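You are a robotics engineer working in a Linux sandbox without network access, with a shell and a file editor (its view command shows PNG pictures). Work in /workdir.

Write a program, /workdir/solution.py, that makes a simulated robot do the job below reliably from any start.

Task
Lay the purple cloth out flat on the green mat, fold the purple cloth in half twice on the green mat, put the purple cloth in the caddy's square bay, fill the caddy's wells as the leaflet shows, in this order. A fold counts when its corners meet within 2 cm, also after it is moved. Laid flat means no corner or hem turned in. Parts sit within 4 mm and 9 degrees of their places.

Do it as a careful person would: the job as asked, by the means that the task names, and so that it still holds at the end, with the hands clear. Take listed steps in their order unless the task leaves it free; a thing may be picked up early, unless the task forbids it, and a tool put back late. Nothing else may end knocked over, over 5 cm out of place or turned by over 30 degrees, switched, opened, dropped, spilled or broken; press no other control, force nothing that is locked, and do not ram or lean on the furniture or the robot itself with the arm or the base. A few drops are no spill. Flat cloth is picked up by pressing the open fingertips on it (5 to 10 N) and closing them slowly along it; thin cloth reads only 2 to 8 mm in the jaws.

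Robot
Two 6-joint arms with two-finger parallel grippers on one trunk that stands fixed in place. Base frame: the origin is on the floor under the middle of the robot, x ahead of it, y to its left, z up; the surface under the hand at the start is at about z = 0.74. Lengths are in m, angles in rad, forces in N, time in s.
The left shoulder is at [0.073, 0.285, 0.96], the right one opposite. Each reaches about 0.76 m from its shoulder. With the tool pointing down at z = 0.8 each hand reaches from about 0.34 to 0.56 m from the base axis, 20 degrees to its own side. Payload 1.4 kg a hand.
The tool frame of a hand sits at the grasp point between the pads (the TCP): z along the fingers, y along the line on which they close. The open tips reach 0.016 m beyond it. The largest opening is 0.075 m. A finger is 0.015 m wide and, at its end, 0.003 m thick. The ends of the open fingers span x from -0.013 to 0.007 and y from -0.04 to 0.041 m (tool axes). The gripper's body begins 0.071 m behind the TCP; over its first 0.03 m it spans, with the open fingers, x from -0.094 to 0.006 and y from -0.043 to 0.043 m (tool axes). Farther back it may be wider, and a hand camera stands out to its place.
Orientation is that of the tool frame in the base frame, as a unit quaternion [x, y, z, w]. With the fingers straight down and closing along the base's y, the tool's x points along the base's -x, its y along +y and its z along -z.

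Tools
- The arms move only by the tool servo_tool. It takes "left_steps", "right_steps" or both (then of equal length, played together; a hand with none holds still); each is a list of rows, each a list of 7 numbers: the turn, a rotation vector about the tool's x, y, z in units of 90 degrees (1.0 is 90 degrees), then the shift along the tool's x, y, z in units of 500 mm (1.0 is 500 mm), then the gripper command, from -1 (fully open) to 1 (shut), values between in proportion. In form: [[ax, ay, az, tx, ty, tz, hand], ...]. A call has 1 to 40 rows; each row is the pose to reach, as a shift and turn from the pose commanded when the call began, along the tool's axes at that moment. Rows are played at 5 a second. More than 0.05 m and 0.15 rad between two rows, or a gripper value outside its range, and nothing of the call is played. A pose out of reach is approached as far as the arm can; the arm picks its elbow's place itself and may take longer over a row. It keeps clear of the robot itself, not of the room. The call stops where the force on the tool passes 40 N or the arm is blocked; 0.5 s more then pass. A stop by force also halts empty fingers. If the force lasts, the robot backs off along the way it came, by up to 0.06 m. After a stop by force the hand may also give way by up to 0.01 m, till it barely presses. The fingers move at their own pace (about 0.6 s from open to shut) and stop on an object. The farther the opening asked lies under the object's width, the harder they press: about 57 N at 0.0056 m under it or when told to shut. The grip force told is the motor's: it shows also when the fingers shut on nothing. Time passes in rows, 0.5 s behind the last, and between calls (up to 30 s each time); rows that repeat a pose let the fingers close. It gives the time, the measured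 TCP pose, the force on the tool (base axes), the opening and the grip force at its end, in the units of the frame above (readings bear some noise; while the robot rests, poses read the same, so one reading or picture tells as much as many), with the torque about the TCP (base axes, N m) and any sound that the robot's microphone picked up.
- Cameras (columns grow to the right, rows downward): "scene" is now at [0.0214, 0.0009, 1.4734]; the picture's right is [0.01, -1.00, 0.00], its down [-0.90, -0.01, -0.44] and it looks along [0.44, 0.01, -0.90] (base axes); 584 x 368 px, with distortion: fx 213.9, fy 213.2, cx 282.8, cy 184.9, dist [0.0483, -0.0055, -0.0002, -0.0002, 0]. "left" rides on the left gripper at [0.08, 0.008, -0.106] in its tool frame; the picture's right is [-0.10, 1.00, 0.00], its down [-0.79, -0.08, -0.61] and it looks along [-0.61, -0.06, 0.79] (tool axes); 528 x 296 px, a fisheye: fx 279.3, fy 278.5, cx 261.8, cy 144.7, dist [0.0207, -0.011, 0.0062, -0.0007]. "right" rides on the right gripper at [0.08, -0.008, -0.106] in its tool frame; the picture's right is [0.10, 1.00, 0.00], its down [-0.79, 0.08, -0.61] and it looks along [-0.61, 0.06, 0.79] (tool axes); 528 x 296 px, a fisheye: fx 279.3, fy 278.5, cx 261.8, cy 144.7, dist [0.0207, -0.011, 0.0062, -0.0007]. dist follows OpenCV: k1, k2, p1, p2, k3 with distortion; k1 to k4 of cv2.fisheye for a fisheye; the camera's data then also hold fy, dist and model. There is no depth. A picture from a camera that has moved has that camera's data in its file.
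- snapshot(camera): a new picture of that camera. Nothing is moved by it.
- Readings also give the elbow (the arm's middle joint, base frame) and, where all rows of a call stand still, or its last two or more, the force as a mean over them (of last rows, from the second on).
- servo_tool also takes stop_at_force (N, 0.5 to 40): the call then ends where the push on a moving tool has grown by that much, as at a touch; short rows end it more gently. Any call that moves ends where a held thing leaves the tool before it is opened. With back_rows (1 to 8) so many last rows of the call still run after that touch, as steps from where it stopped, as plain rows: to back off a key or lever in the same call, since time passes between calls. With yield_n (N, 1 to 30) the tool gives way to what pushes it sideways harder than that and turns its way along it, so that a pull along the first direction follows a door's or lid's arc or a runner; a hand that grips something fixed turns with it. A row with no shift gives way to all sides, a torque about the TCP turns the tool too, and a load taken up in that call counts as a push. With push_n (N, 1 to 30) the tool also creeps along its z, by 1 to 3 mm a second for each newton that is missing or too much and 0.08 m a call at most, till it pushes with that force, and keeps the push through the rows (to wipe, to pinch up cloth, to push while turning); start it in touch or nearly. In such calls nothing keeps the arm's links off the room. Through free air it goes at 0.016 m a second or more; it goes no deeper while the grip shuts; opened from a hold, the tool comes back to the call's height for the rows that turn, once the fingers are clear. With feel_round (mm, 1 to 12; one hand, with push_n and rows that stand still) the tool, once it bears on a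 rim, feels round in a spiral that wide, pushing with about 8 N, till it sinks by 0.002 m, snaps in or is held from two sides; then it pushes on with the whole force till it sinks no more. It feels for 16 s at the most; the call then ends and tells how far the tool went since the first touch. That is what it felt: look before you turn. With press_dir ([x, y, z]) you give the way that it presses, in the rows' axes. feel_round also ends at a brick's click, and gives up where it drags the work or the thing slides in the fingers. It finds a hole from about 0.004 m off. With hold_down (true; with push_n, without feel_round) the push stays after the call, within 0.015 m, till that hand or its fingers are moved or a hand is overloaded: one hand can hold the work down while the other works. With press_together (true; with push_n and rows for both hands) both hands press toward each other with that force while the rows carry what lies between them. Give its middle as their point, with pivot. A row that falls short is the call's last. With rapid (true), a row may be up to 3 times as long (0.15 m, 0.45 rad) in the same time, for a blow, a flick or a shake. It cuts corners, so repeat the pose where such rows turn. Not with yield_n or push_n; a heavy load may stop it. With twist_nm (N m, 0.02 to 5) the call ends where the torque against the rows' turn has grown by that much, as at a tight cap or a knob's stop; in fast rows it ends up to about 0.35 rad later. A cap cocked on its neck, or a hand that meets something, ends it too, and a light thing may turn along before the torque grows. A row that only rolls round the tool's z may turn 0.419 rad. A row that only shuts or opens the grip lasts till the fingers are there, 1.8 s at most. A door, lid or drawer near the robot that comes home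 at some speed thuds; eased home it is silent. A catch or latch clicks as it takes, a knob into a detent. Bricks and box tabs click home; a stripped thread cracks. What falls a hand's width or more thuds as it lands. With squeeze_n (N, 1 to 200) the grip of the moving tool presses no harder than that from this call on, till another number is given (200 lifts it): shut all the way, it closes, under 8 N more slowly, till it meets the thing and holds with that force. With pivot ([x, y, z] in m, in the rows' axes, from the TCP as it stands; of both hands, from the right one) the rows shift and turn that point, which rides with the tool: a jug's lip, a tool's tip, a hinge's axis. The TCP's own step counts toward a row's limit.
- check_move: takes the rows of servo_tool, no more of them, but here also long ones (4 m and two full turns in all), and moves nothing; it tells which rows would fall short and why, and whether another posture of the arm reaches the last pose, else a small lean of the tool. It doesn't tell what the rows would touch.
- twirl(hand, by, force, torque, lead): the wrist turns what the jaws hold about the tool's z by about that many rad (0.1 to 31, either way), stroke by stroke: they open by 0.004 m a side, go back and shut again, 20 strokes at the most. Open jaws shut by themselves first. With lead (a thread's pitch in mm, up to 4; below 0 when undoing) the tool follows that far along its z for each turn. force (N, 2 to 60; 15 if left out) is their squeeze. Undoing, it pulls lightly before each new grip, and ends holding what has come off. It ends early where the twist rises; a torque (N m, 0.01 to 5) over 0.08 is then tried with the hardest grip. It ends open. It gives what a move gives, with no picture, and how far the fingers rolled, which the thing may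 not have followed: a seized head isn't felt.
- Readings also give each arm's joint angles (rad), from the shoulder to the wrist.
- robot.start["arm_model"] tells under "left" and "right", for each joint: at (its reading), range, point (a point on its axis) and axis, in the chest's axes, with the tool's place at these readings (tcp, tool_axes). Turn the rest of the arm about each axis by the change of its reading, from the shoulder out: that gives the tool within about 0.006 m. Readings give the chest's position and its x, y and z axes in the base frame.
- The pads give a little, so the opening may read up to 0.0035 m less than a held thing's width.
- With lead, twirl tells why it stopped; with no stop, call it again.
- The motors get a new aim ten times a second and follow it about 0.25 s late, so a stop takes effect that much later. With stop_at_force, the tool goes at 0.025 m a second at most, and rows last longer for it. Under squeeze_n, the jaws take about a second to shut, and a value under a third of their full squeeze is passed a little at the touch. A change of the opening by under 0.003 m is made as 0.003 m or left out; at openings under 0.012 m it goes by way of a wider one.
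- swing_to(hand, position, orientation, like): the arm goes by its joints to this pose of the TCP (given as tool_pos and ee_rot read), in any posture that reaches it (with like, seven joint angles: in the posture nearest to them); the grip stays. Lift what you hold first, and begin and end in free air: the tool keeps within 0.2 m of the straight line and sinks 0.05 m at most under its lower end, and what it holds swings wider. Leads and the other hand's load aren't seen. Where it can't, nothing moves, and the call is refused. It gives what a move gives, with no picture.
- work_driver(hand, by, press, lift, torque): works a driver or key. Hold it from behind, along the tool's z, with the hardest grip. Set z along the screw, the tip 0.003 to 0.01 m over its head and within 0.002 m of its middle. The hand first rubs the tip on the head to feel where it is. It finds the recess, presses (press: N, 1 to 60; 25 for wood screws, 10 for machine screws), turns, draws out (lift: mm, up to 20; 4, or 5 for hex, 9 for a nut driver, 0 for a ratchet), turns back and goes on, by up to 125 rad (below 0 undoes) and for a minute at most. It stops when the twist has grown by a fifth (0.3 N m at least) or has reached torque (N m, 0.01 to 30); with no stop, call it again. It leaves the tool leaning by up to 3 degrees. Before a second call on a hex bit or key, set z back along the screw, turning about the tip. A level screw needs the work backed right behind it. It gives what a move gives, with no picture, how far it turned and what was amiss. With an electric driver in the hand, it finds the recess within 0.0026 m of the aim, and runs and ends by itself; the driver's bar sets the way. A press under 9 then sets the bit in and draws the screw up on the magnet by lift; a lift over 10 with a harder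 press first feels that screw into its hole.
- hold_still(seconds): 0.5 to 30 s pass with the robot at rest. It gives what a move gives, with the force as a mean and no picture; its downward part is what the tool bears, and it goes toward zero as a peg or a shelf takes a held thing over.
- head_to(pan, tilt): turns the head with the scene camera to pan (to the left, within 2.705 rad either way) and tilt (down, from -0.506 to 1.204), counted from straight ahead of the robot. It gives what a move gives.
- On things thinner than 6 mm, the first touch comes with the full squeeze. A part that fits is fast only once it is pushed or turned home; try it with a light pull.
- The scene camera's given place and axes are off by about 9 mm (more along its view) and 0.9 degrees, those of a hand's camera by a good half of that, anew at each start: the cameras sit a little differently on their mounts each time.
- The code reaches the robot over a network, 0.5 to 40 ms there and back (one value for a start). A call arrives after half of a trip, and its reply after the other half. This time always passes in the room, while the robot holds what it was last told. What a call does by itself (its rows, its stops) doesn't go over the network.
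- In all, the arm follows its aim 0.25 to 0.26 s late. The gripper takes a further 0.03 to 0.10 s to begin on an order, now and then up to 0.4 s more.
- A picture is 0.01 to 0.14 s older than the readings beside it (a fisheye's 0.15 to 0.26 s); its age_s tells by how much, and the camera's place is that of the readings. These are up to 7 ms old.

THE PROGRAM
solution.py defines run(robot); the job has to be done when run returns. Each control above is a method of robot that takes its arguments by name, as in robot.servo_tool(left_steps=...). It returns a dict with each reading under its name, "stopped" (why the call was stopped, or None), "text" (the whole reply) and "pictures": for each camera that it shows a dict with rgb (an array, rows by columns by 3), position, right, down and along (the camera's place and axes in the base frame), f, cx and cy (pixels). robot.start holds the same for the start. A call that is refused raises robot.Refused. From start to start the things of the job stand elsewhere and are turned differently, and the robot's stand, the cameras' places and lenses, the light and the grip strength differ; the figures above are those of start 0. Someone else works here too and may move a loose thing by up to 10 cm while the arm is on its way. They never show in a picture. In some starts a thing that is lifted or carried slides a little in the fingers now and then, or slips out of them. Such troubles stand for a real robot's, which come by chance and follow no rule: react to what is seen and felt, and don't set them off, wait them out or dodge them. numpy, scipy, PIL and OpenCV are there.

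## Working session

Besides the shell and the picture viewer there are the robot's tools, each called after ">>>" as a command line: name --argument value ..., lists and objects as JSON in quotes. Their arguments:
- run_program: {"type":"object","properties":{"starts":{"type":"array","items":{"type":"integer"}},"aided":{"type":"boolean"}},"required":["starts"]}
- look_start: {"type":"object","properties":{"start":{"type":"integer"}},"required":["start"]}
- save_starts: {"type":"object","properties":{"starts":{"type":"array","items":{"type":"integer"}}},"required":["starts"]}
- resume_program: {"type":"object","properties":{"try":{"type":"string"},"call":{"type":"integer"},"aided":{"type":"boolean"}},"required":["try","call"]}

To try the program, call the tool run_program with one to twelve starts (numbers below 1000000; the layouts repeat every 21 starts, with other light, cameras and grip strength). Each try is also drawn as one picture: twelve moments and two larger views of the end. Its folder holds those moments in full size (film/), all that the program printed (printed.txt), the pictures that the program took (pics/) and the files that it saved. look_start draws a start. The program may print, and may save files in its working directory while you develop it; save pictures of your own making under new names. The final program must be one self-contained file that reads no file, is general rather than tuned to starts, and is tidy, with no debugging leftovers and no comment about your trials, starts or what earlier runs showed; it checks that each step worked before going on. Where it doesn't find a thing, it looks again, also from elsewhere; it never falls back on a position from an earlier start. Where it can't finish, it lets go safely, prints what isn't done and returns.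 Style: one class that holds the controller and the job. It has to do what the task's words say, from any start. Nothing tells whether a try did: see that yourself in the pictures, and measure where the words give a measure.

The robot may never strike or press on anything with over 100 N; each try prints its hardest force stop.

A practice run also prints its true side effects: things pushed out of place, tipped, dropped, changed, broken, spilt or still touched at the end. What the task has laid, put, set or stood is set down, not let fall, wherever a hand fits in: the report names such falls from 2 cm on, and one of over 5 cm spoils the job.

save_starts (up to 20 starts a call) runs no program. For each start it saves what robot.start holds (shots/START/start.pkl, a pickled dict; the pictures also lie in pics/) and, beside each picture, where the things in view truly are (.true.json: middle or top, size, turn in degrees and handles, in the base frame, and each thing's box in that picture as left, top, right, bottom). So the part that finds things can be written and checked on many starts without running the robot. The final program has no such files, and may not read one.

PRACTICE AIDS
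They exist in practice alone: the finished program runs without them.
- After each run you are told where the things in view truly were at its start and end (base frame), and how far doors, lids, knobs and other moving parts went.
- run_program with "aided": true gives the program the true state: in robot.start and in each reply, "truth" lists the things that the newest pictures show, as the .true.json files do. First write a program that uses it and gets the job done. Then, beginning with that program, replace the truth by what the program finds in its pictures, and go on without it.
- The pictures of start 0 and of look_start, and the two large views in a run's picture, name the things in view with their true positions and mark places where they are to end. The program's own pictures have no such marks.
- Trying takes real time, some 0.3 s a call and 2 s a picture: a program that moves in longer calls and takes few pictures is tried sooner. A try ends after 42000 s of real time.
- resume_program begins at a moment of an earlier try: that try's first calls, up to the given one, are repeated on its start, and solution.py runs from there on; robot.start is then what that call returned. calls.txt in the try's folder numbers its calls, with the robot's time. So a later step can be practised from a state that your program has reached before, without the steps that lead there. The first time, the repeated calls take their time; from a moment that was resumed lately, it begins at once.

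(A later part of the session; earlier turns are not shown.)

>>> run_program --starts '[1089,1090,1091,1092,1093,1094,1095,1096,1097,1098,1099,1100]'

```text
start 1089: the program ran to its end; ended at 604 s after 394 calls; force stops 0; side effects: none; picture: runs/248_start1089/film.png
truly, at the start (base frame, m): purple cloth middle [0.41, -0.176, 0.749], its own corners [[0.506, -0.225, 0.762], [0.229, -0.147, 0.766], [0.286, -0.151, 0.748], [0.575, -0.128, 0.743]], 43% lying open; green mat top [0.439, 0.117, 0.741], turned -85.0 degrees; caddy's square bay top [0.506, -0.357, 0.745], turned -85.0 degrees; wax tin middle [0.338, -0.324, 0.76], turned -78.0 degrees; chrome paste tin middle [0.366, -0.425, 0.76], turned -81.0 degrees; alloy polish bottle middle [0.303, -0.437, 0.782], turned -162.0 degrees; touch-up paint bottle middle [0.307, -0.499, 0.77], turned 20.0 degrees; visor spray bottle middle [0.368, -0.494, 0.785], turned -38.0 degrees; saddle soap bottle middle [0.232, -0.352, 0.78], turned 24.0 degrees; spoke brush middle [0.323, -0.565, 0.777], turned 166.0 degrees; caddy middle [0.511, -0.418, 0.755], turned -85.0 degrees
truly, at the end (base frame, m): purple cloth middle [0.512, -0.362, 0.758], its own corners [[0.437, -0.294, 0.759], [0.431, -0.298, 0.754], [0.434, -0.307, 0.748], [0.442, -0.299, 0.765]], 26% lying open; green mat top [0.439, 0.117, 0.741], turned -85.0 degrees; caddy's square bay top [0.506, -0.357, 0.745], turned -85.0 degrees; wax tin middle [0.458, -0.487, 0.765], turned -99.0 degrees; chrome paste tin middle [0.517, -0.483, 0.765], turned -81.0 degrees; alloy polish bottle middle [0.575, -0.478, 0.787], turned -126.0 degrees; touch-up paint bottle middle [0.453, -0.548, 0.775], turned 36.0 degrees; visor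 spray bottle middle [0.539, -0.542, 0.79], turned -24.0 degrees; saddle soap bottle middle [0.586, -0.538, 0.785], turned 94.0 degrees; spoke brush middle [0.494, -0.545, 0.782], turned -178.0 degrees; orange t-shirt middle [0.265, 0.493, 0.778], its own corners (two of the hem, then the upper outer ends) [[0.192, 0.487, 0.741], [0.261, 0.506, 0.741], [0.326, 0.403, 0.741], [0.208, 0.572, 0.741]], the middle of its top edge [0.344, 0.489, 0.747], 19% lying open

start 1090: the program ran to its end; ended at 974 s after 623 calls; force stops 0; side effects: none; picture: runs/248_start1090/film.png
truly, at the start (base frame, m): purple cloth middle [0.477, 0.059, 0.749], its own corners [[0.584, 0.065, 0.762], [0.306, -0.009, 0.766], [0.357, 0.016, 0.748], [0.594, 0.184, 0.743]], 43% lying open; green mat top [0.352, 0.326, 0.741], turned -55.0 degrees; caddy's square bay top [0.651, -0.049, 0.745], turned -55.0 degrees; wax tin middle [0.549, -0.165, 0.76], turned -64.0 degrees; chrome paste tin middle [0.569, -0.356, 0.76], turned 127.0 degrees; alloy polish bottle middle [0.506, -0.255, 0.782], turned -2.0 degrees; touch-up paint bottle middle [0.423, -0.13, 0.77], turned 67.0 degrees; visor spray bottle middle [0.578, -0.227, 0.785], turned 84.0 degrees; saddle soap bottle middle [0.474, -0.201, 0.78], turned 53.0 degrees; spoke brush middle [0.474, -0.079, 0.777], turned 132.0 degrees
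truly, at the end (base frame, m): purple cloth middle [0.63, -0.058, 0.758], its own corners [[0.536, -0.025, 0.761], [0.536, -0.031, 0.757], [0.537, -0.029, 0.748], [0.539, -0.031, 0.767]], 26% lying open; green mat top [0.352, 0.326, 0.741], turned -55.0 degrees; caddy's square bay top [0.629, -0.06, 0.745], turned -62.0 degrees; wax tin middle [0.636, -0.198, 0.765], turned -102.0 degrees; chrome paste tin middle [0.692, -0.171, 0.765], turned 133.0 degrees; alloy polish bottle middle [0.74, -0.145, 0.787], turned -4.0 degrees; touch-up paint bottle middle [0.655, -0.257, 0.775], turned 46.0 degrees; visor spray bottle middle [0.73, -0.217, 0.79], turned 93.0 degrees; saddle soap bottle middle [0.773, -0.196, 0.785], turned 42.0 degrees; spoke brush middle [0.69, -0.238, 0.782], turned 100.0 degrees; orange t-shirt middle [0.011, 0.561, 0.778], its own corners (two of the hem, then the upper outer ends) [[-0.048, 0.518, 0.741], [0.002, 0.57, 0.741], [0.11, 0.514, 0.741], [-0.077, 0.6, 0.741]], the middle of its top edge [0.082, 0.598, 0.747], 19% lying open; folded yellow t-shirt middle [0.196, 0.702, 0.771], turned -54.0 degrees; folded blue t-shirt middle [0.209, 0.702, 0.75], turned -56.0 degrees
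Trying again, as the wax tin is no longer under the hand.

start 1091: the program ran to its end; ended at 781 s after 513 calls; force stops 0; side effects: none; picture: runs/248_start1091/film.png
truly, at the start (base frame, m): purple cloth middle [0.516, -0.191, 0.749], its own corners [[0.617, -0.229, 0.762], [0.333, -0.183, 0.766], [0.389, -0.181, 0.748], [0.674, -0.124, 0.743]], 43% lying open; green mat top [0.511, 0.104, 0.741], turned -79.0 degrees; caddy's square bay top [0.631, -0.36, 0.745], turned -79.0 degrees; wax tin middle [0.493, -0.434, 0.76], turned -71.0 degrees; chrome paste tin middle [0.487, -0.528, 0.76], turned -114.0 degrees; alloy polish bottle middle [0.471, -0.35, 0.782], turned 72.0 degrees; touch-up paint bottle middle [0.429, -0.458, 0.77], turned 133.0 degrees; visor spray bottle middle [0.402, -0.535, 0.785], turned 51.0 degrees; saddle soap bottle middle [0.359, -0.311, 0.78], turned 93.0 degrees; spoke brush middle [0.479, -0.603, 0.777], turned 114.0 degrees
truly, at the end (base frame, m): purple cloth middle [0.615, -0.368, 0.758], its own corners [[0.532, -0.316, 0.761], [0.528, -0.312, 0.756], [0.53, -0.318, 0.748], [0.542, -0.316, 0.766]], 27% lying open; green mat top [0.511, 0.104, 0.741], turned -79.0 degrees; caddy's square bay top [0.621, -0.365, 0.745], turned -82.0 degrees; wax tin middle [0.578, -0.499, 0.765], turned -80.0 degrees; chrome paste tin middle [0.639, -0.489, 0.765], turned -71.0 degrees; alloy polish bottle middle [0.696, -0.482, 0.787], turned 46.0 degrees; touch-up paint bottle middle [0.578, -0.559, 0.775], turned 129.0 degrees; visor spray bottle middle [0.663, -0.547, 0.79], turned 84.0 degrees; saddle soap bottle middle [0.71, -0.54, 0.785], turned 76.0 degrees; spoke brush middle [0.618,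 -0.553, 0.782], turned 134.0 degrees; orange t-shirt middle [0.295, 0.457, 0.777], its own corners (two of the hem, then the upper outer ends) [[0.223, 0.443, 0.741], [0.291, 0.47, 0.741], [0.366, 0.374, 0.741], [0.23, 0.53, 0.741]], the middle of its top edge [0.375, 0.462, 0.747], 19% lying open

start 1092: the program ran to its end; ended at 641 s after 415 calls; force stops 0; side effects: none; picture: runs/248_start1092/film.png
truly, at the start (base frame, m): purple cloth middle [0.394, -0.103, 0.749], its own corners [[0.497, -0.137, 0.762], [0.211, -0.103, 0.766], [0.267, -0.099, 0.748], [0.549, -0.03, 0.743]], 43% lying open; green mat top [0.376, 0.191, 0.741], turned -77.0 degrees; caddy's square bay top [0.517, -0.268, 0.745], turned -77.0 degrees; wax tin middle [0.316, -0.39, 0.76], turned 96.0 degrees; chrome paste tin middle [0.383, -0.455, 0.76], turned -109.0 degrees; alloy polish bottle middle [0.378, -0.337, 0.782], turned -143.0 degrees; touch-up paint bottle middle [0.245, -0.412, 0.77], turned -130.0 degrees; visor spray bottle middle [0.303, -0.475, 0.785], turned 6.0 degrees; saddle soap bottle middle [0.279, -0.329, 0.78], turned 141.0 degrees; spoke brush middle [0.241, -0.201, 0.777], turned -31.0 degrees; caddy middle [0.531, -0.327, 0.755], turned -77.0 degrees
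truly, at the end (base frame, m): purple cloth middle [0.509, -0.271, 0.758], its own corners [[0.419, -0.235, 0.76], [0.419, -0.23, 0.754], [0.421, -0.231, 0.748], [0.425, -0.232, 0.766]], 25% lying open; green mat top [0.376, 0.191, 0.741], turned -77.0 degrees; caddy's square bay top [0.517, -0.268, 0.745], turned -77.0 degrees; wax tin middle [0.49, -0.405, 0.765], turned 36.0 degrees; chrome paste tin middle [0.548, -0.39, 0.765], turned -94.0 degrees; alloy polish bottle middle [0.604, -0.377, 0.787], turned -145.0 degrees; touch-up paint bottle middle [0.494, -0.465, 0.775], turned -77.0 degrees; visor spray bottle middle [0.578, -0.445, 0.79], turned 42.0 degrees; saddle soap bottle middle [0.624, -0.435, 0.785], turned -157.0 degrees; spoke brush middle [0.535, -0.456, 0.782], turned -120.0 degrees; orange t-shirt middle [0.146, 0.535, 0.778], its own corners (two of the hem, then the upper outer ends) [[0.075, 0.517, 0.741], [0.141, 0.547, 0.741], [0.22, 0.455, 0.741], [0.078, 0.604, 0.741]], the middle of its top edge [0.225, 0.543, 0.747], 19% lying open; folded yellow t-shirt middle [0.369, 0.599, 0.771], turned -75.0 degrees; folded blue t-shirt middle [0.382, 0.594, 0.75], turned -78.0 degrees
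Trying again, as the wax tin is no longer under the hand.

start 1093: the program ran to its end; ended at 608 s after 400 calls; force stops 0; side effects: none; picture: runs/248_start1093/film.png
truly, at the start (base frame, m): purple cloth middle [0.424, -0.208, 0.749], its own corners [[0.522, -0.254, 0.762], [0.242, -0.185, 0.766], [0.299, -0.187, 0.748], [0.587, -0.154, 0.743]], 43% lying open; green mat top [0.443, 0.086, 0.741], turned -84.0 degrees; caddy's square bay top [0.526, -0.386, 0.745], turned -84.0 degrees; wax tin middle [0.265, -0.42, 0.76], turned 27.0 degrees; chrome paste tin middle [0.364, -0.424, 0.76], turned 151.0 degrees; alloy polish bottle middle [0.278, -0.541, 0.782], turned 158.0 degrees; touch-up paint bottle middle [0.348, -0.5, 0.77], turned -160.0 degrees; visor spray bottle middle [0.312, -0.651, 0.785], turned 32.0 degrees; saddle soap bottle middle [0.374, -0.335, 0.78], turned 28.0 degrees; spoke brush middle [0.405, -0.608, 0.777], turned 71.0 degrees; caddy middle [0.532, -0.446, 0.755], turned -84.0 degrees
truly, at the end (base frame, m): purple cloth middle [0.529, -0.387, 0.758], its own corners [[0.447, -0.325, 0.761], [0.449, -0.324, 0.755], [0.453, -0.331, 0.748], [0.453, -0.329, 0.767]], 27% lying open; green mat top [0.443, 0.086, 0.741], turned -84.0 degrees; caddy's square bay top [0.526, -0.386, 0.745], turned -84.0 degrees; wax tin middle [0.478, -0.518, 0.765], turned 65.0 degrees; chrome paste tin middle [0.54, -0.511, 0.765], turned 149.0 degrees; alloy polish bottle middle [0.598, -0.504, 0.787], turned -157.0 degrees; touch-up paint bottle middle [0.477, -0.578, 0.775], turned -159.0 degrees; visor spray bottle middle [0.563, -0.569, 0.79], turned 76.0 degrees; saddle soap bottle middle [0.61, -0.564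, 0.785], turned 17.0 degrees; spoke brush middle [0.518, -0.574, 0.782], turned 86.0 degrees; orange t-shirt middle [0.257, 0.457, 0.777], its own corners (two of the hem, then the upper outer ends) [[0.184, 0.448, 0.741], [0.253, 0.469, 0.741], [0.321, 0.368, 0.741], [0.198, 0.534, 0.741]], the middle of its top edge [0.337, 0.455, 0.747], 19% lying open

start 1094: the program ran to its end; ended at 653 s after 424 calls; force stops 0; side effects: none; picture: runs/248_start1094/film.png
truly, at the start (base frame, m): purple cloth middle [0.501, 0.01, 0.749], its own corners [[0.594, -0.045, 0.762], [0.322, 0.05, 0.766], [0.378, 0.042, 0.748], [0.668, 0.048, 0.743]], 43% lying open; green mat top [0.548, 0.301, 0.741], turned -89.0 degrees; caddy's square bay top [0.585, -0.177, 0.745], turned -89.0 degrees; wax tin middle [0.412, -0.128, 0.76], turned -57.0 degrees; chrome paste tin middle [0.372, -0.392, 0.76], turned -126.0 degrees; alloy polish bottle middle [0.427, -0.319, 0.782], turned -61.0 degrees; touch-up paint bottle middle [0.361, -0.295, 0.77], turned 110.0 degrees; visor spray bottle middle [0.364, -0.221, 0.785], turned -42.0 degrees; saddle soap bottle middle [0.31, -0.083, 0.78], turned 64.0 degrees; spoke brush middle [0.422, -0.212, 0.777], turned 42.0 degrees; caddy middle [0.586, -0.238, 0.755], turned -89.0 degrees
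truly, at the end (base frame, m): purple cloth middle [0.577, -0.183, 0.758], its own corners [[0.495, -0.12, 0.761], [0.499, -0.117, 0.756], [0.499, -0.125, 0.748], [0.507, -0.121, 0.768]], 25% lying open; green mat top [0.548, 0.301, 0.741], turned -89.0 degrees; caddy's square bay top [0.585, -0.177, 0.745], turned -89.0 degrees; wax tin middle [0.525, -0.304, 0.765], turned -83.0 degrees; chrome paste tin middle [0.588, -0.303, 0.765], turned -83.0 degrees; alloy polish bottle middle [0.646, -0.303, 0.787], turned -59.0 degrees; touch-up paint bottle middle [0.519, -0.365, 0.775], turned 100.0 degrees; visor spray bottle middle [0.605, -0.363, 0.79], turned -64.0 degrees; saddle soap bottle middle [0.653, -0.362, 0.785], turned 45.0 degrees; spoke brush middle [0.56, -0.364, 0.782], turned 21.0 degrees; orange t-shirt middle [0.397, 0.687, 0.778], its own corners (two of the hem, then the upper outer ends) [[0.324, 0.685, 0.741], [0.395, 0.7, 0.741], [0.453, 0.592, 0.741], [0.346, 0.769, 0.741]], the middle of its top edge [0.477, 0.678, 0.747], 19% lying open
Trying again, as the chrome paste tin slipped out of the fingers.

start 1095: the program ran to its end; ended at 638 s after 404 calls; force stops 0; side effects: none; picture: runs/248_start1095/film.png
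truly, at the start (base frame, m): purple cloth middle [0.547, 0.027, 0.749], its own corners [[0.631, -0.041, 0.762], [0.375, 0.091, 0.766], [0.43, 0.075, 0.748], [0.718, 0.041, 0.743]], 43% lying open; green mat top [0.633, 0.309, 0.741], turned -97.0 degrees; caddy's square bay top [0.605, -0.17, 0.745], turned -97.0 degrees; wax tin middle [0.457, -0.186, 0.76], turned -97.0 degrees; chrome paste tin middle [0.376, -0.358, 0.76], turned -109.0 degrees; alloy polish bottle middle [0.419, -0.284, 0.782], turned -168.0 degrees; touch-up paint bottle middle [0.451, -0.083, 0.77], turned -45.0 degrees; visor spray bottle middle [0.367, -0.117, 0.785], turned 2.0 degrees; saddle soap bottle middle [0.354, -0.186, 0.78], turned 33.0 degrees; spoke brush middle [0.329, -0.271, 0.777], turned 82.0 degrees
truly, at the end (base frame, m): purple cloth middle [0.588, -0.175, 0.759], its own corners [[0.528, -0.102, 0.762], [0.526, -0.095, 0.758], [0.524, -0.102, 0.75], [0.528, -0.103, 0.768]], 26% lying open; green mat top [0.633, 0.309, 0.741], turned -97.0 degrees; caddy's square bay top [0.605, -0.17, 0.745], turned -97.0 degrees; wax tin middle [0.531, -0.288, 0.765], turned -112.0 degrees; chrome paste tin middle [0.59, -0.296, 0.765], turned -99.0 degrees; alloy polish bottle middle [0.647, -0.304, 0.787], turned -171.0 degrees; touch-up paint bottle middle [0.514, -0.347, 0.775], turned -80.0 degrees; visor spray bottle middle [0.599, -0.357, 0.79], turned -36.0 degrees; saddle soap bottle middle [0.647, -0.364, 0.785], turned 22.0 degrees; spoke brush middle [0.554, -0.353, 0.782], turned 69.0 degrees

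start 1096: the program ran to its end; ended at 728 s after 446 calls; force stops 0; side effects: none; picture: runs/248_start1096/film.png
truly, at the start (base frame, m): purple cloth middle [0.485, 0.067, 0.749], its own corners [[0.561, -0.01, 0.762], [0.322, 0.151, 0.766], [0.375, 0.129, 0.748], [0.656, 0.061, 0.743]], 43% lying open; green mat top [0.604, 0.336, 0.741], turned -104.0 degrees; caddy's square bay top [0.519, -0.136, 0.745], turned -104.0 degrees; wax tin middle [0.35, -0.135, 0.76], turned 37.0 degrees; chrome paste tin middle [0.296, -0.302, 0.76], turned -45.0 degrees; alloy polish bottle middle [0.336, -0.237, 0.782], turned -118.0 degrees; touch-up paint bottle middle [0.283, -0.121, 0.77], turned 80.0 degrees; visor spray bottle middle [0.225, -0.309, 0.785], turned 80.0 degrees; saddle soap bottle middle [0.289, -0.025, 0.78], turned -131.0 degrees; spoke brush middle [0.202, -0.25, 0.777], turned 137.0 degrees; caddy middle [0.504, -0.195, 0.755], turned -104.0 degrees; polishing kit leaflet middle [0.752, -0.222, 0.873], turned -105.0 degrees
truly, at the end (base frame, m): purple cloth middle [0.517, -0.145, 0.758], its own corners [[0.484, -0.053, 0.76], [0.475, -0.054, 0.756], [0.469, -0.053, 0.748], [0.479, -0.06, 0.766]], 27% lying open; green mat top [0.604, 0.336, 0.741], turned -104.0 degrees; caddy's square bay top [0.519, -0.136, 0.745], turned -104.0 degrees; wax tin middle [0.428, -0.245, 0.765], turned 21.0 degrees; chrome paste tin middle [0.488, -0.26, 0.765], turned -83.0 degrees; alloy polish bottle middle [0.545, -0.274, 0.787], turned -129.0 degrees; touch-up paint bottle middle [0.407, -0.302, 0.775], turned 22.0 degrees; visor spray bottle middle [0.49, -0.322, 0.79], turned 131.0 degrees; saddle soap bottle middle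 [0.536, -0.333, 0.785], turned 174.0 degrees; spoke brush middle [0.446, -0.312, 0.782], turned 165.0 degrees
Trying again, as the spoke brush is no longer under the hand.

start 1097: the program ran to its end; ended at 774 s after 452 calls; force stops 0; side effects: none; picture: runs/248_start1097/film.png
truly, at the start (base frame, m): purple cloth middle [0.496, 0.03, 0.749], its own corners [[0.598, -0.005, 0.762], [0.313, 0.033, 0.766], [0.369, 0.037, 0.748], [0.652, 0.101, 0.743]], 43% lying open; green mat top [0.483, 0.324, 0.741], turned -77.0 degrees; caddy's square bay top [0.617, -0.136, 0.745], turned -77.0 degrees; wax tin middle [0.435, -0.325, 0.76], turned 78.0 degrees; chrome paste tin middle [0.519, -0.397, 0.76], turned 119.0 degrees; alloy polish bottle middle [0.332, -0.085, 0.782], turned -128.0 degrees; touch-up paint bottle middle [0.457, -0.171, 0.77], turned 120.0 degrees; visor spray bottle middle [0.402, -0.161, 0.785], turned -155.0 degrees; saddle soap bottle middle [0.453, -0.089, 0.78], turned -150.0 degrees; spoke brush middle [0.43, -0.229, 0.777], turned -91.0 degrees
truly, at the end (base frame, m): purple cloth middle [0.61, -0.145, 0.758], its own corners [[0.524, -0.106, 0.761], [0.52, -0.1, 0.756], [0.521, -0.101, 0.748], [0.523, -0.106, 0.766]], 27% lying open; green mat top [0.483, 0.324, 0.741], turned -77.0 degrees; caddy's square bay top [0.616, -0.136, 0.745], turned -77.0 degrees; wax tin middle [0.584, -0.274, 0.765], turned 76.0 degrees; chrome paste tin middle [0.644, -0.26, 0.765], turned 136.0 degrees; alloy polish bottle middle [0.701, -0.247, 0.787], turned -160.0 degrees; touch-up paint bottle middle [0.59, -0.335, 0.775], turned 125.0 degrees; visor spray bottle middle [0.673, -0.315, 0.79], turned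 -178.0 degrees; saddle soap bottle middle [0.721, -0.307, 0.785], turned 174.0 degrees; spoke brush middle [0.63, -0.325, 0.782], turned -105.0 degrees; orange t-shirt middle [0.258, 0.672, 0.778], its own corners (two of the hem, then the upper outer ends) [[0.186, 0.655, 0.741], [0.252, 0.684, 0.741], [0.331, 0.591, 0.741], [0.191, 0.742, 0.741]], the middle of its top edge [0.337, 0.679, 0.747], 19% lying open
Trying again, as the wax tin is no longer under the hand.
Trying again, as the touch-up paint bottle is no longer under the hand.
Trying again, as the touch-up paint bottle is not where it was seen.

start 1098: the program ran to its end; ended at 711 s after 449 calls; force stops 0; side effects: none; picture: runs/248_start1098/film.png
truly, at the start (base frame, m): purple cloth middle [0.402, -0.211, 0.749], its own corners [[0.491, -0.272, 0.762], [0.225, -0.161, 0.766], [0.281, -0.172, 0.748], [0.571, -0.183, 0.743]], 43% lying open; green mat top [0.465, 0.076, 0.741], turned -92.0 degrees; caddy's square bay top [0.475, -0.403, 0.745], turned -92.0 degrees; wax tin middle [0.285, -0.437, 0.76], turned 117.0 degrees; chrome paste tin middle [0.298, -0.593, 0.76], turned 167.0 degrees; alloy polish bottle middle [0.216, -0.639, 0.782], turned -40.0 degrees; touch-up paint bottle middle [0.237, -0.309, 0.77], turned 69.0 degrees; visor spray bottle middle [0.25, -0.529, 0.785], turned 114.0 degrees; saddle soap bottle middle [0.312, -0.524, 0.78], turned -96.0 degrees; spoke brush middle [0.217, -0.38, 0.777], turned -76.0 degrees; caddy middle [0.473, -0.464, 0.755], turned -92.0 degrees
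truly, at the end (base frame, m): purple cloth middle [0.481, -0.409, 0.758], its own corners [[0.413, -0.334, 0.76], [0.406, -0.336, 0.755], [0.408, -0.344, 0.748], [0.415, -0.34, 0.765]], 26% lying open; green mat top [0.465, 0.076, 0.741], turned -92.0 degrees; caddy's square bay top [0.475, -0.403, 0.745], turned -92.0 degrees; wax tin middle [0.411, -0.526, 0.765], turned 139.0 degrees; chrome paste tin middle [0.472, -0.529, 0.765], turned -171.0 degrees; alloy polish bottle middle [0.529, -0.532, 0.787], turned 1.0 degrees; touch-up paint bottle middle [0.399, -0.586, 0.775], turned 97.0 degrees; visor spray bottle middle [0.484, -0.589, 0.79], turned 166.0 degrees; saddle soap bottle middle [0.532, -0.592, 0.785], turned -93.0 degrees; spoke brush middle [0.439, -0.588, 0.782], turned -137.0 degrees; orange t-shirt middle [0.337, 0.47, 0.778], its own corners (two of the hem, then the upper outer ends) [[0.264, 0.473, 0.741], [0.335, 0.484, 0.741], [0.387, 0.373, 0.741], [0.29, 0.556, 0.741]], the middle of its top edge [0.415, 0.457, 0.747], 19% lying open
Trying again, as the visor spray bottle did not go into its well.

start 1099: the program ran to its end; ended at 735 s after 454 calls; force stops 0; side effects: none; picture: runs/248_start1099/film.png
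truly, at the start (base frame, m): purple cloth middle [0.459, 0.081, 0.749], its own corners [[0.562, 0.047, 0.762], [0.276, 0.082, 0.766], [0.332, 0.086, 0.748], [0.614, 0.154, 0.743]], 43% lying open; green mat top [0.442, 0.375, 0.741], turned -77.0 degrees; caddy's square bay top [0.582, -0.084, 0.745], turned -77.0 degrees; wax tin middle [0.43, -0.119, 0.76], turned -78.0 degrees; chrome paste tin middle [0.496, -0.331, 0.76], turned -81.0 degrees; alloy polish bottle middle [0.392, -0.057, 0.782], turned 8.0 degrees; touch-up paint bottle middle [0.318, -0.111, 0.77], turned 51.0 degrees; visor spray bottle middle [0.422, -0.281, 0.785], turned -30.0 degrees; saddle soap bottle middle [0.37, -0.153, 0.78], turned 107.0 degrees; spoke brush middle [0.39, -0.361, 0.777], turned -106.0 degrees; caddy middle [0.596, -0.143, 0.755], turned -77.0 degrees
truly, at the end (base frame, m): purple cloth middle [0.575, -0.092, 0.757], its own corners [[0.503, -0.029, 0.76], [0.494, -0.035, 0.758], [0.497, -0.034, 0.748], [0.5, -0.037, 0.765]], 26% lying open; green mat top [0.442, 0.375, 0.741], turned -77.0 degrees; caddy's square bay top [0.582, -0.083, 0.745], turned -77.0 degrees; wax tin middle [0.551, -0.222, 0.765], turned -96.0 degrees; chrome paste tin middle [0.611, -0.205, 0.765], turned -59.0 degrees; alloy polish bottle middle [0.668, -0.193, 0.787], turned -18.0 degrees; touch-up paint bottle middle [0.557, -0.281, 0.775], turned 17.0 degrees; visor spray bottle middle [0.641, -0.261, 0.79], turned -30.0 degrees; saddle soap bottle middle [0.688, -0.253, 0.785], turned 111.0 degrees; spoke brush middle [0.597, -0.272, 0.782], turned -92.0 degrees; orange t-shirt middle [0.213, 0.72, 0.778], its own corners (two of the hem, then the upper outer ends) [[0.142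, 0.703, 0.741], [0.208, 0.732, 0.741], [0.287, 0.64, 0.741], [0.145, 0.789, 0.741]], the middle of its top edge [0.292, 0.728, 0.747], 19% lying open
Trying again, as the alloy polish bottle slipped out of the fingers.

start 1100: the program ran to its end; ended at 662 s after 408 calls; force stops 0; side effects: none; picture: runs/248_start1100/film.png
truly, at the start (base frame, m): purple cloth middle [0.429, 0.107, 0.749], its own corners [[0.517, 0.046, 0.762], [0.253, 0.159, 0.766], [0.308, 0.148, 0.748], [0.598, 0.133, 0.743]], 43% lying open; green mat top [0.495, 0.394, 0.741], turned -93.0 degrees; caddy's square bay top [0.5, -0.085, 0.745], turned -93.0 degrees; wax tin middle [0.306, -0.125, 0.76], turned 164.0 degrees; chrome paste tin middle [0.352, -0.001, 0.76], turned 111.0 degrees; alloy polish bottle middle [0.244, -0.031, 0.782], turned 36.0 degrees; touch-up paint bottle middle [0.243, -0.194, 0.77], turned -21.0 degrees; visor spray bottle middle [0.348, -0.193, 0.785], turned 21.0 degrees; saddle soap bottle middle [0.261, -0.256, 0.78], turned -136.0 degrees; spoke brush middle [0.338, -0.313, 0.777], turned -81.0 degrees; caddy middle [0.496, -0.146, 0.755], turned -93.0 degrees
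truly, at the end (base frame, m): purple cloth middle [0.499, -0.087, 0.758], its own corners [[0.423, -0.026, 0.76], [0.42, -0.023, 0.755], [0.422, -0.032, 0.748], [0.425, -0.026, 0.766]], 26% lying open; green mat top [0.495, 0.394, 0.741], turned -93.0 degrees; caddy's square bay top [0.499, -0.085, 0.745], turned -93.0 degrees; wax tin middle [0.431, -0.208, 0.765], turned 143.0 degrees; chrome paste tin middle [0.493, -0.211, 0.765], turned 77.0 degrees; alloy polish bottle middle [0.551, -0.215, 0.787], turned -28.0 degrees; touch-up paint bottle middle [0.42, -0.268, 0.775], turned -80.0 degrees; visor spray bottle middle [0.506, -0.272, 0.79], turned 4.0 degrees; saddle soap bottle middle [0.553, -0.274, 0.785], turned 163.0 degrees; spoke brush middle [0.461, -0.27, 0.782], turned -74.0 degrees
```

```bash
cd /workdir && cmp solution.py runs/248_start1100/solution.py && echo "final file = tested file" && python3 - <<'Q'
import numpy as np
from scipy.spatial.distance import pdist
W=np.array([[-60,-66.5],[2,-66.5],[60,-66.5],[-68,-126.5],[18,-126.5],[66,-126.5],[-27,-126.5]])-[0,61]
R={
1089:([[437,-294,759],[431,-298,754],[434,-307,748],[442,-299,765]],(506,-357,-85),[[458,-487],[517,-483],[575,-478],[453,-548],[539,-542],[586,-538],[494,-545]]),
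1090:([[536,-25,761],[536,-31,757],[537,-29,748],[539,-31,767]],(629,-60,-62),[[636,-198],[692,-171],[740,-145],[655,-257],[730,-217],[773,-196],[690,-238]]),
1091:([[532,-316,761],[528,-312,756],[530,-318,748],[542,-316,766]],(621,-365,-82),[[578,-499],[639,-489],[696,-482],[578,-559],[663,-547],[710,-540],[618,-553]]),
1092:([[419,-235,760],[419,-230,754],[421,-231,748],[425,-232,766]],(517,-268,-77),[[490,-405],[548,-390],[604,-377],[494,-465],[578,-445],[624,-435],[535,-456]]),
1093:([[447,-325,761],[449,-324,755],[453,-331,748],[453,-329,767]],(526,-386,-84),[[478,-518],[540,-511],[598,-504],[477,-578],[563,-569],[610,-564],[518,-574]]),
1094:([[495,-120,761],[499,-117,756],[499,-125,748],[507,-121,768]],(585,-177,-89),[[525,-304],[588,-303],[646,-303],[519,-365],[605,-363],[653,-362],[560,-364]]),
1095:([[528,-102,762],[526,-95,758],[524,-102,750],[528,-103,768]],(605,-170,-97),[[531,-288],[590,-296],[647,-304],[514,-347],[599,-357],[647,-364],[554,-353]]),
1096:([[484,-53,760],[475,-54,756],[469,-53,748],[479,-60,766]],(519,-136,-104),[[428,-245],[488,-260],[545,-274],[407,-302],[490,-322],[536,-333],[446,-312]]),
1097:([[524,-106,761],[520,-100,756],[521,-101,748],[523,-106,766]],(616,-136,-77),[[584,-274],[644,-260],[701,-247],[590,-335],[673,-315],[721,-307],[630,-325]]),
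1098:([[413,-334,760],[406,-336,755],[408,-344,748],[415,-340,765]],(475,-403,-92),[[411,-526],[472,-529],[529,-532],[399,-586],[484,-589],[532,-592],[439,-588]]),
1099:([[503,-29,760],[494,-35,758],[497,-34,748],[500,-37,765]],(582,-83,-77),[[551,-222],[611,-205],[668,-193],[557,-281],[641,-261],[688,-253],[597,-272]]),
1100:([[423,-26,760],[420,-23,755],[422,-32,748],[425,-26,766]],(499,-85,-93),[[431,-208],[493,-211],[551,-215],[420,-268],[506,-272],[553,-274],[461,-270]])}
for s,(c,b,p) in R.items():
    c=np.array(c,float); a=np.radians(b[2]+90); M=np.array([[np.cos(a),-np.sin(a)],[np.sin(a),np.cos(a)]])
    print(s,'gap from above %.1f, 3D %.1f | worst part %.1f | corners in bay %s'%(pdist(c[:,:2]).max(),pdist(c).max(),np.linalg.norm((np.array(p)-b[:2])@M-W,axis=1).max(),np.abs((c[:,:2]-b[:2])@M).max(0).round()))
Q
```

```text
final file = tested file
1089 gap from above 13.3, 3D 20.4 | worst part 2.3 | corners in bay [70. 69.]
1090 gap from above 6.7, 3D 19.2 | worst part 3.2 | corners in bay [68. 75.]
1091 gap from above 14.6, 3D 21.7 | worst part 2.9 | corners in bay [85. 65.]
1092 gap from above 6.7, 3D 18.5 | worst part 2.9 | corners in bay [88. 59.]
1093 gap from above 8.5, 3D 19.1 | worst part 2.7 | corners in bay [72. 70.]
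1094 gap from above 12.0, 3D 21.9 | worst part 2.7 | corners in bay [89. 61.]
1095 gap from above 8.2, 3D 18.5 | worst part 2.0 | corners in bay [89. 65.]
1096 gap from above 15.0, 3D 21.7 | worst part 2.1 | corners in bay [69. 72.]
1097 gap from above 7.2, 3D 18.8 | worst part 3.5 | corners in bay [85. 57.]
1098 gap from above 11.2, 3D 18.8 | worst part 3.2 | corners in bay [71. 67.]
1099 gap from above 10.8, 3D 17.5 | worst part 2.4 | corners in bay [75. 70.]
1100 gap from above 9.2, 3D 19.2 | worst part 2.7 | corners in bay [82. 58.]
```

View /workdir/runs/248_start1098/film.png

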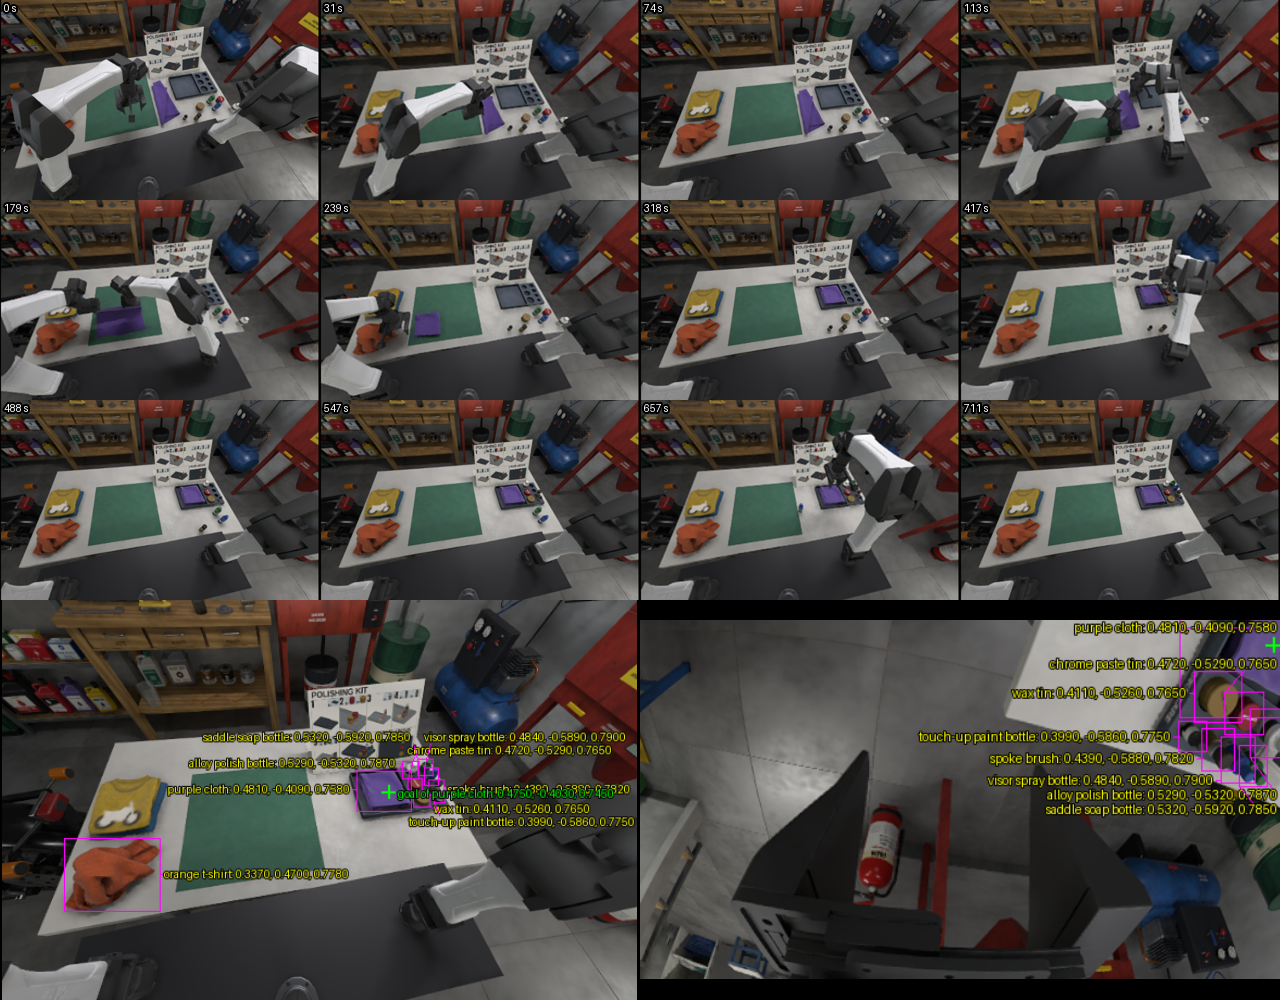

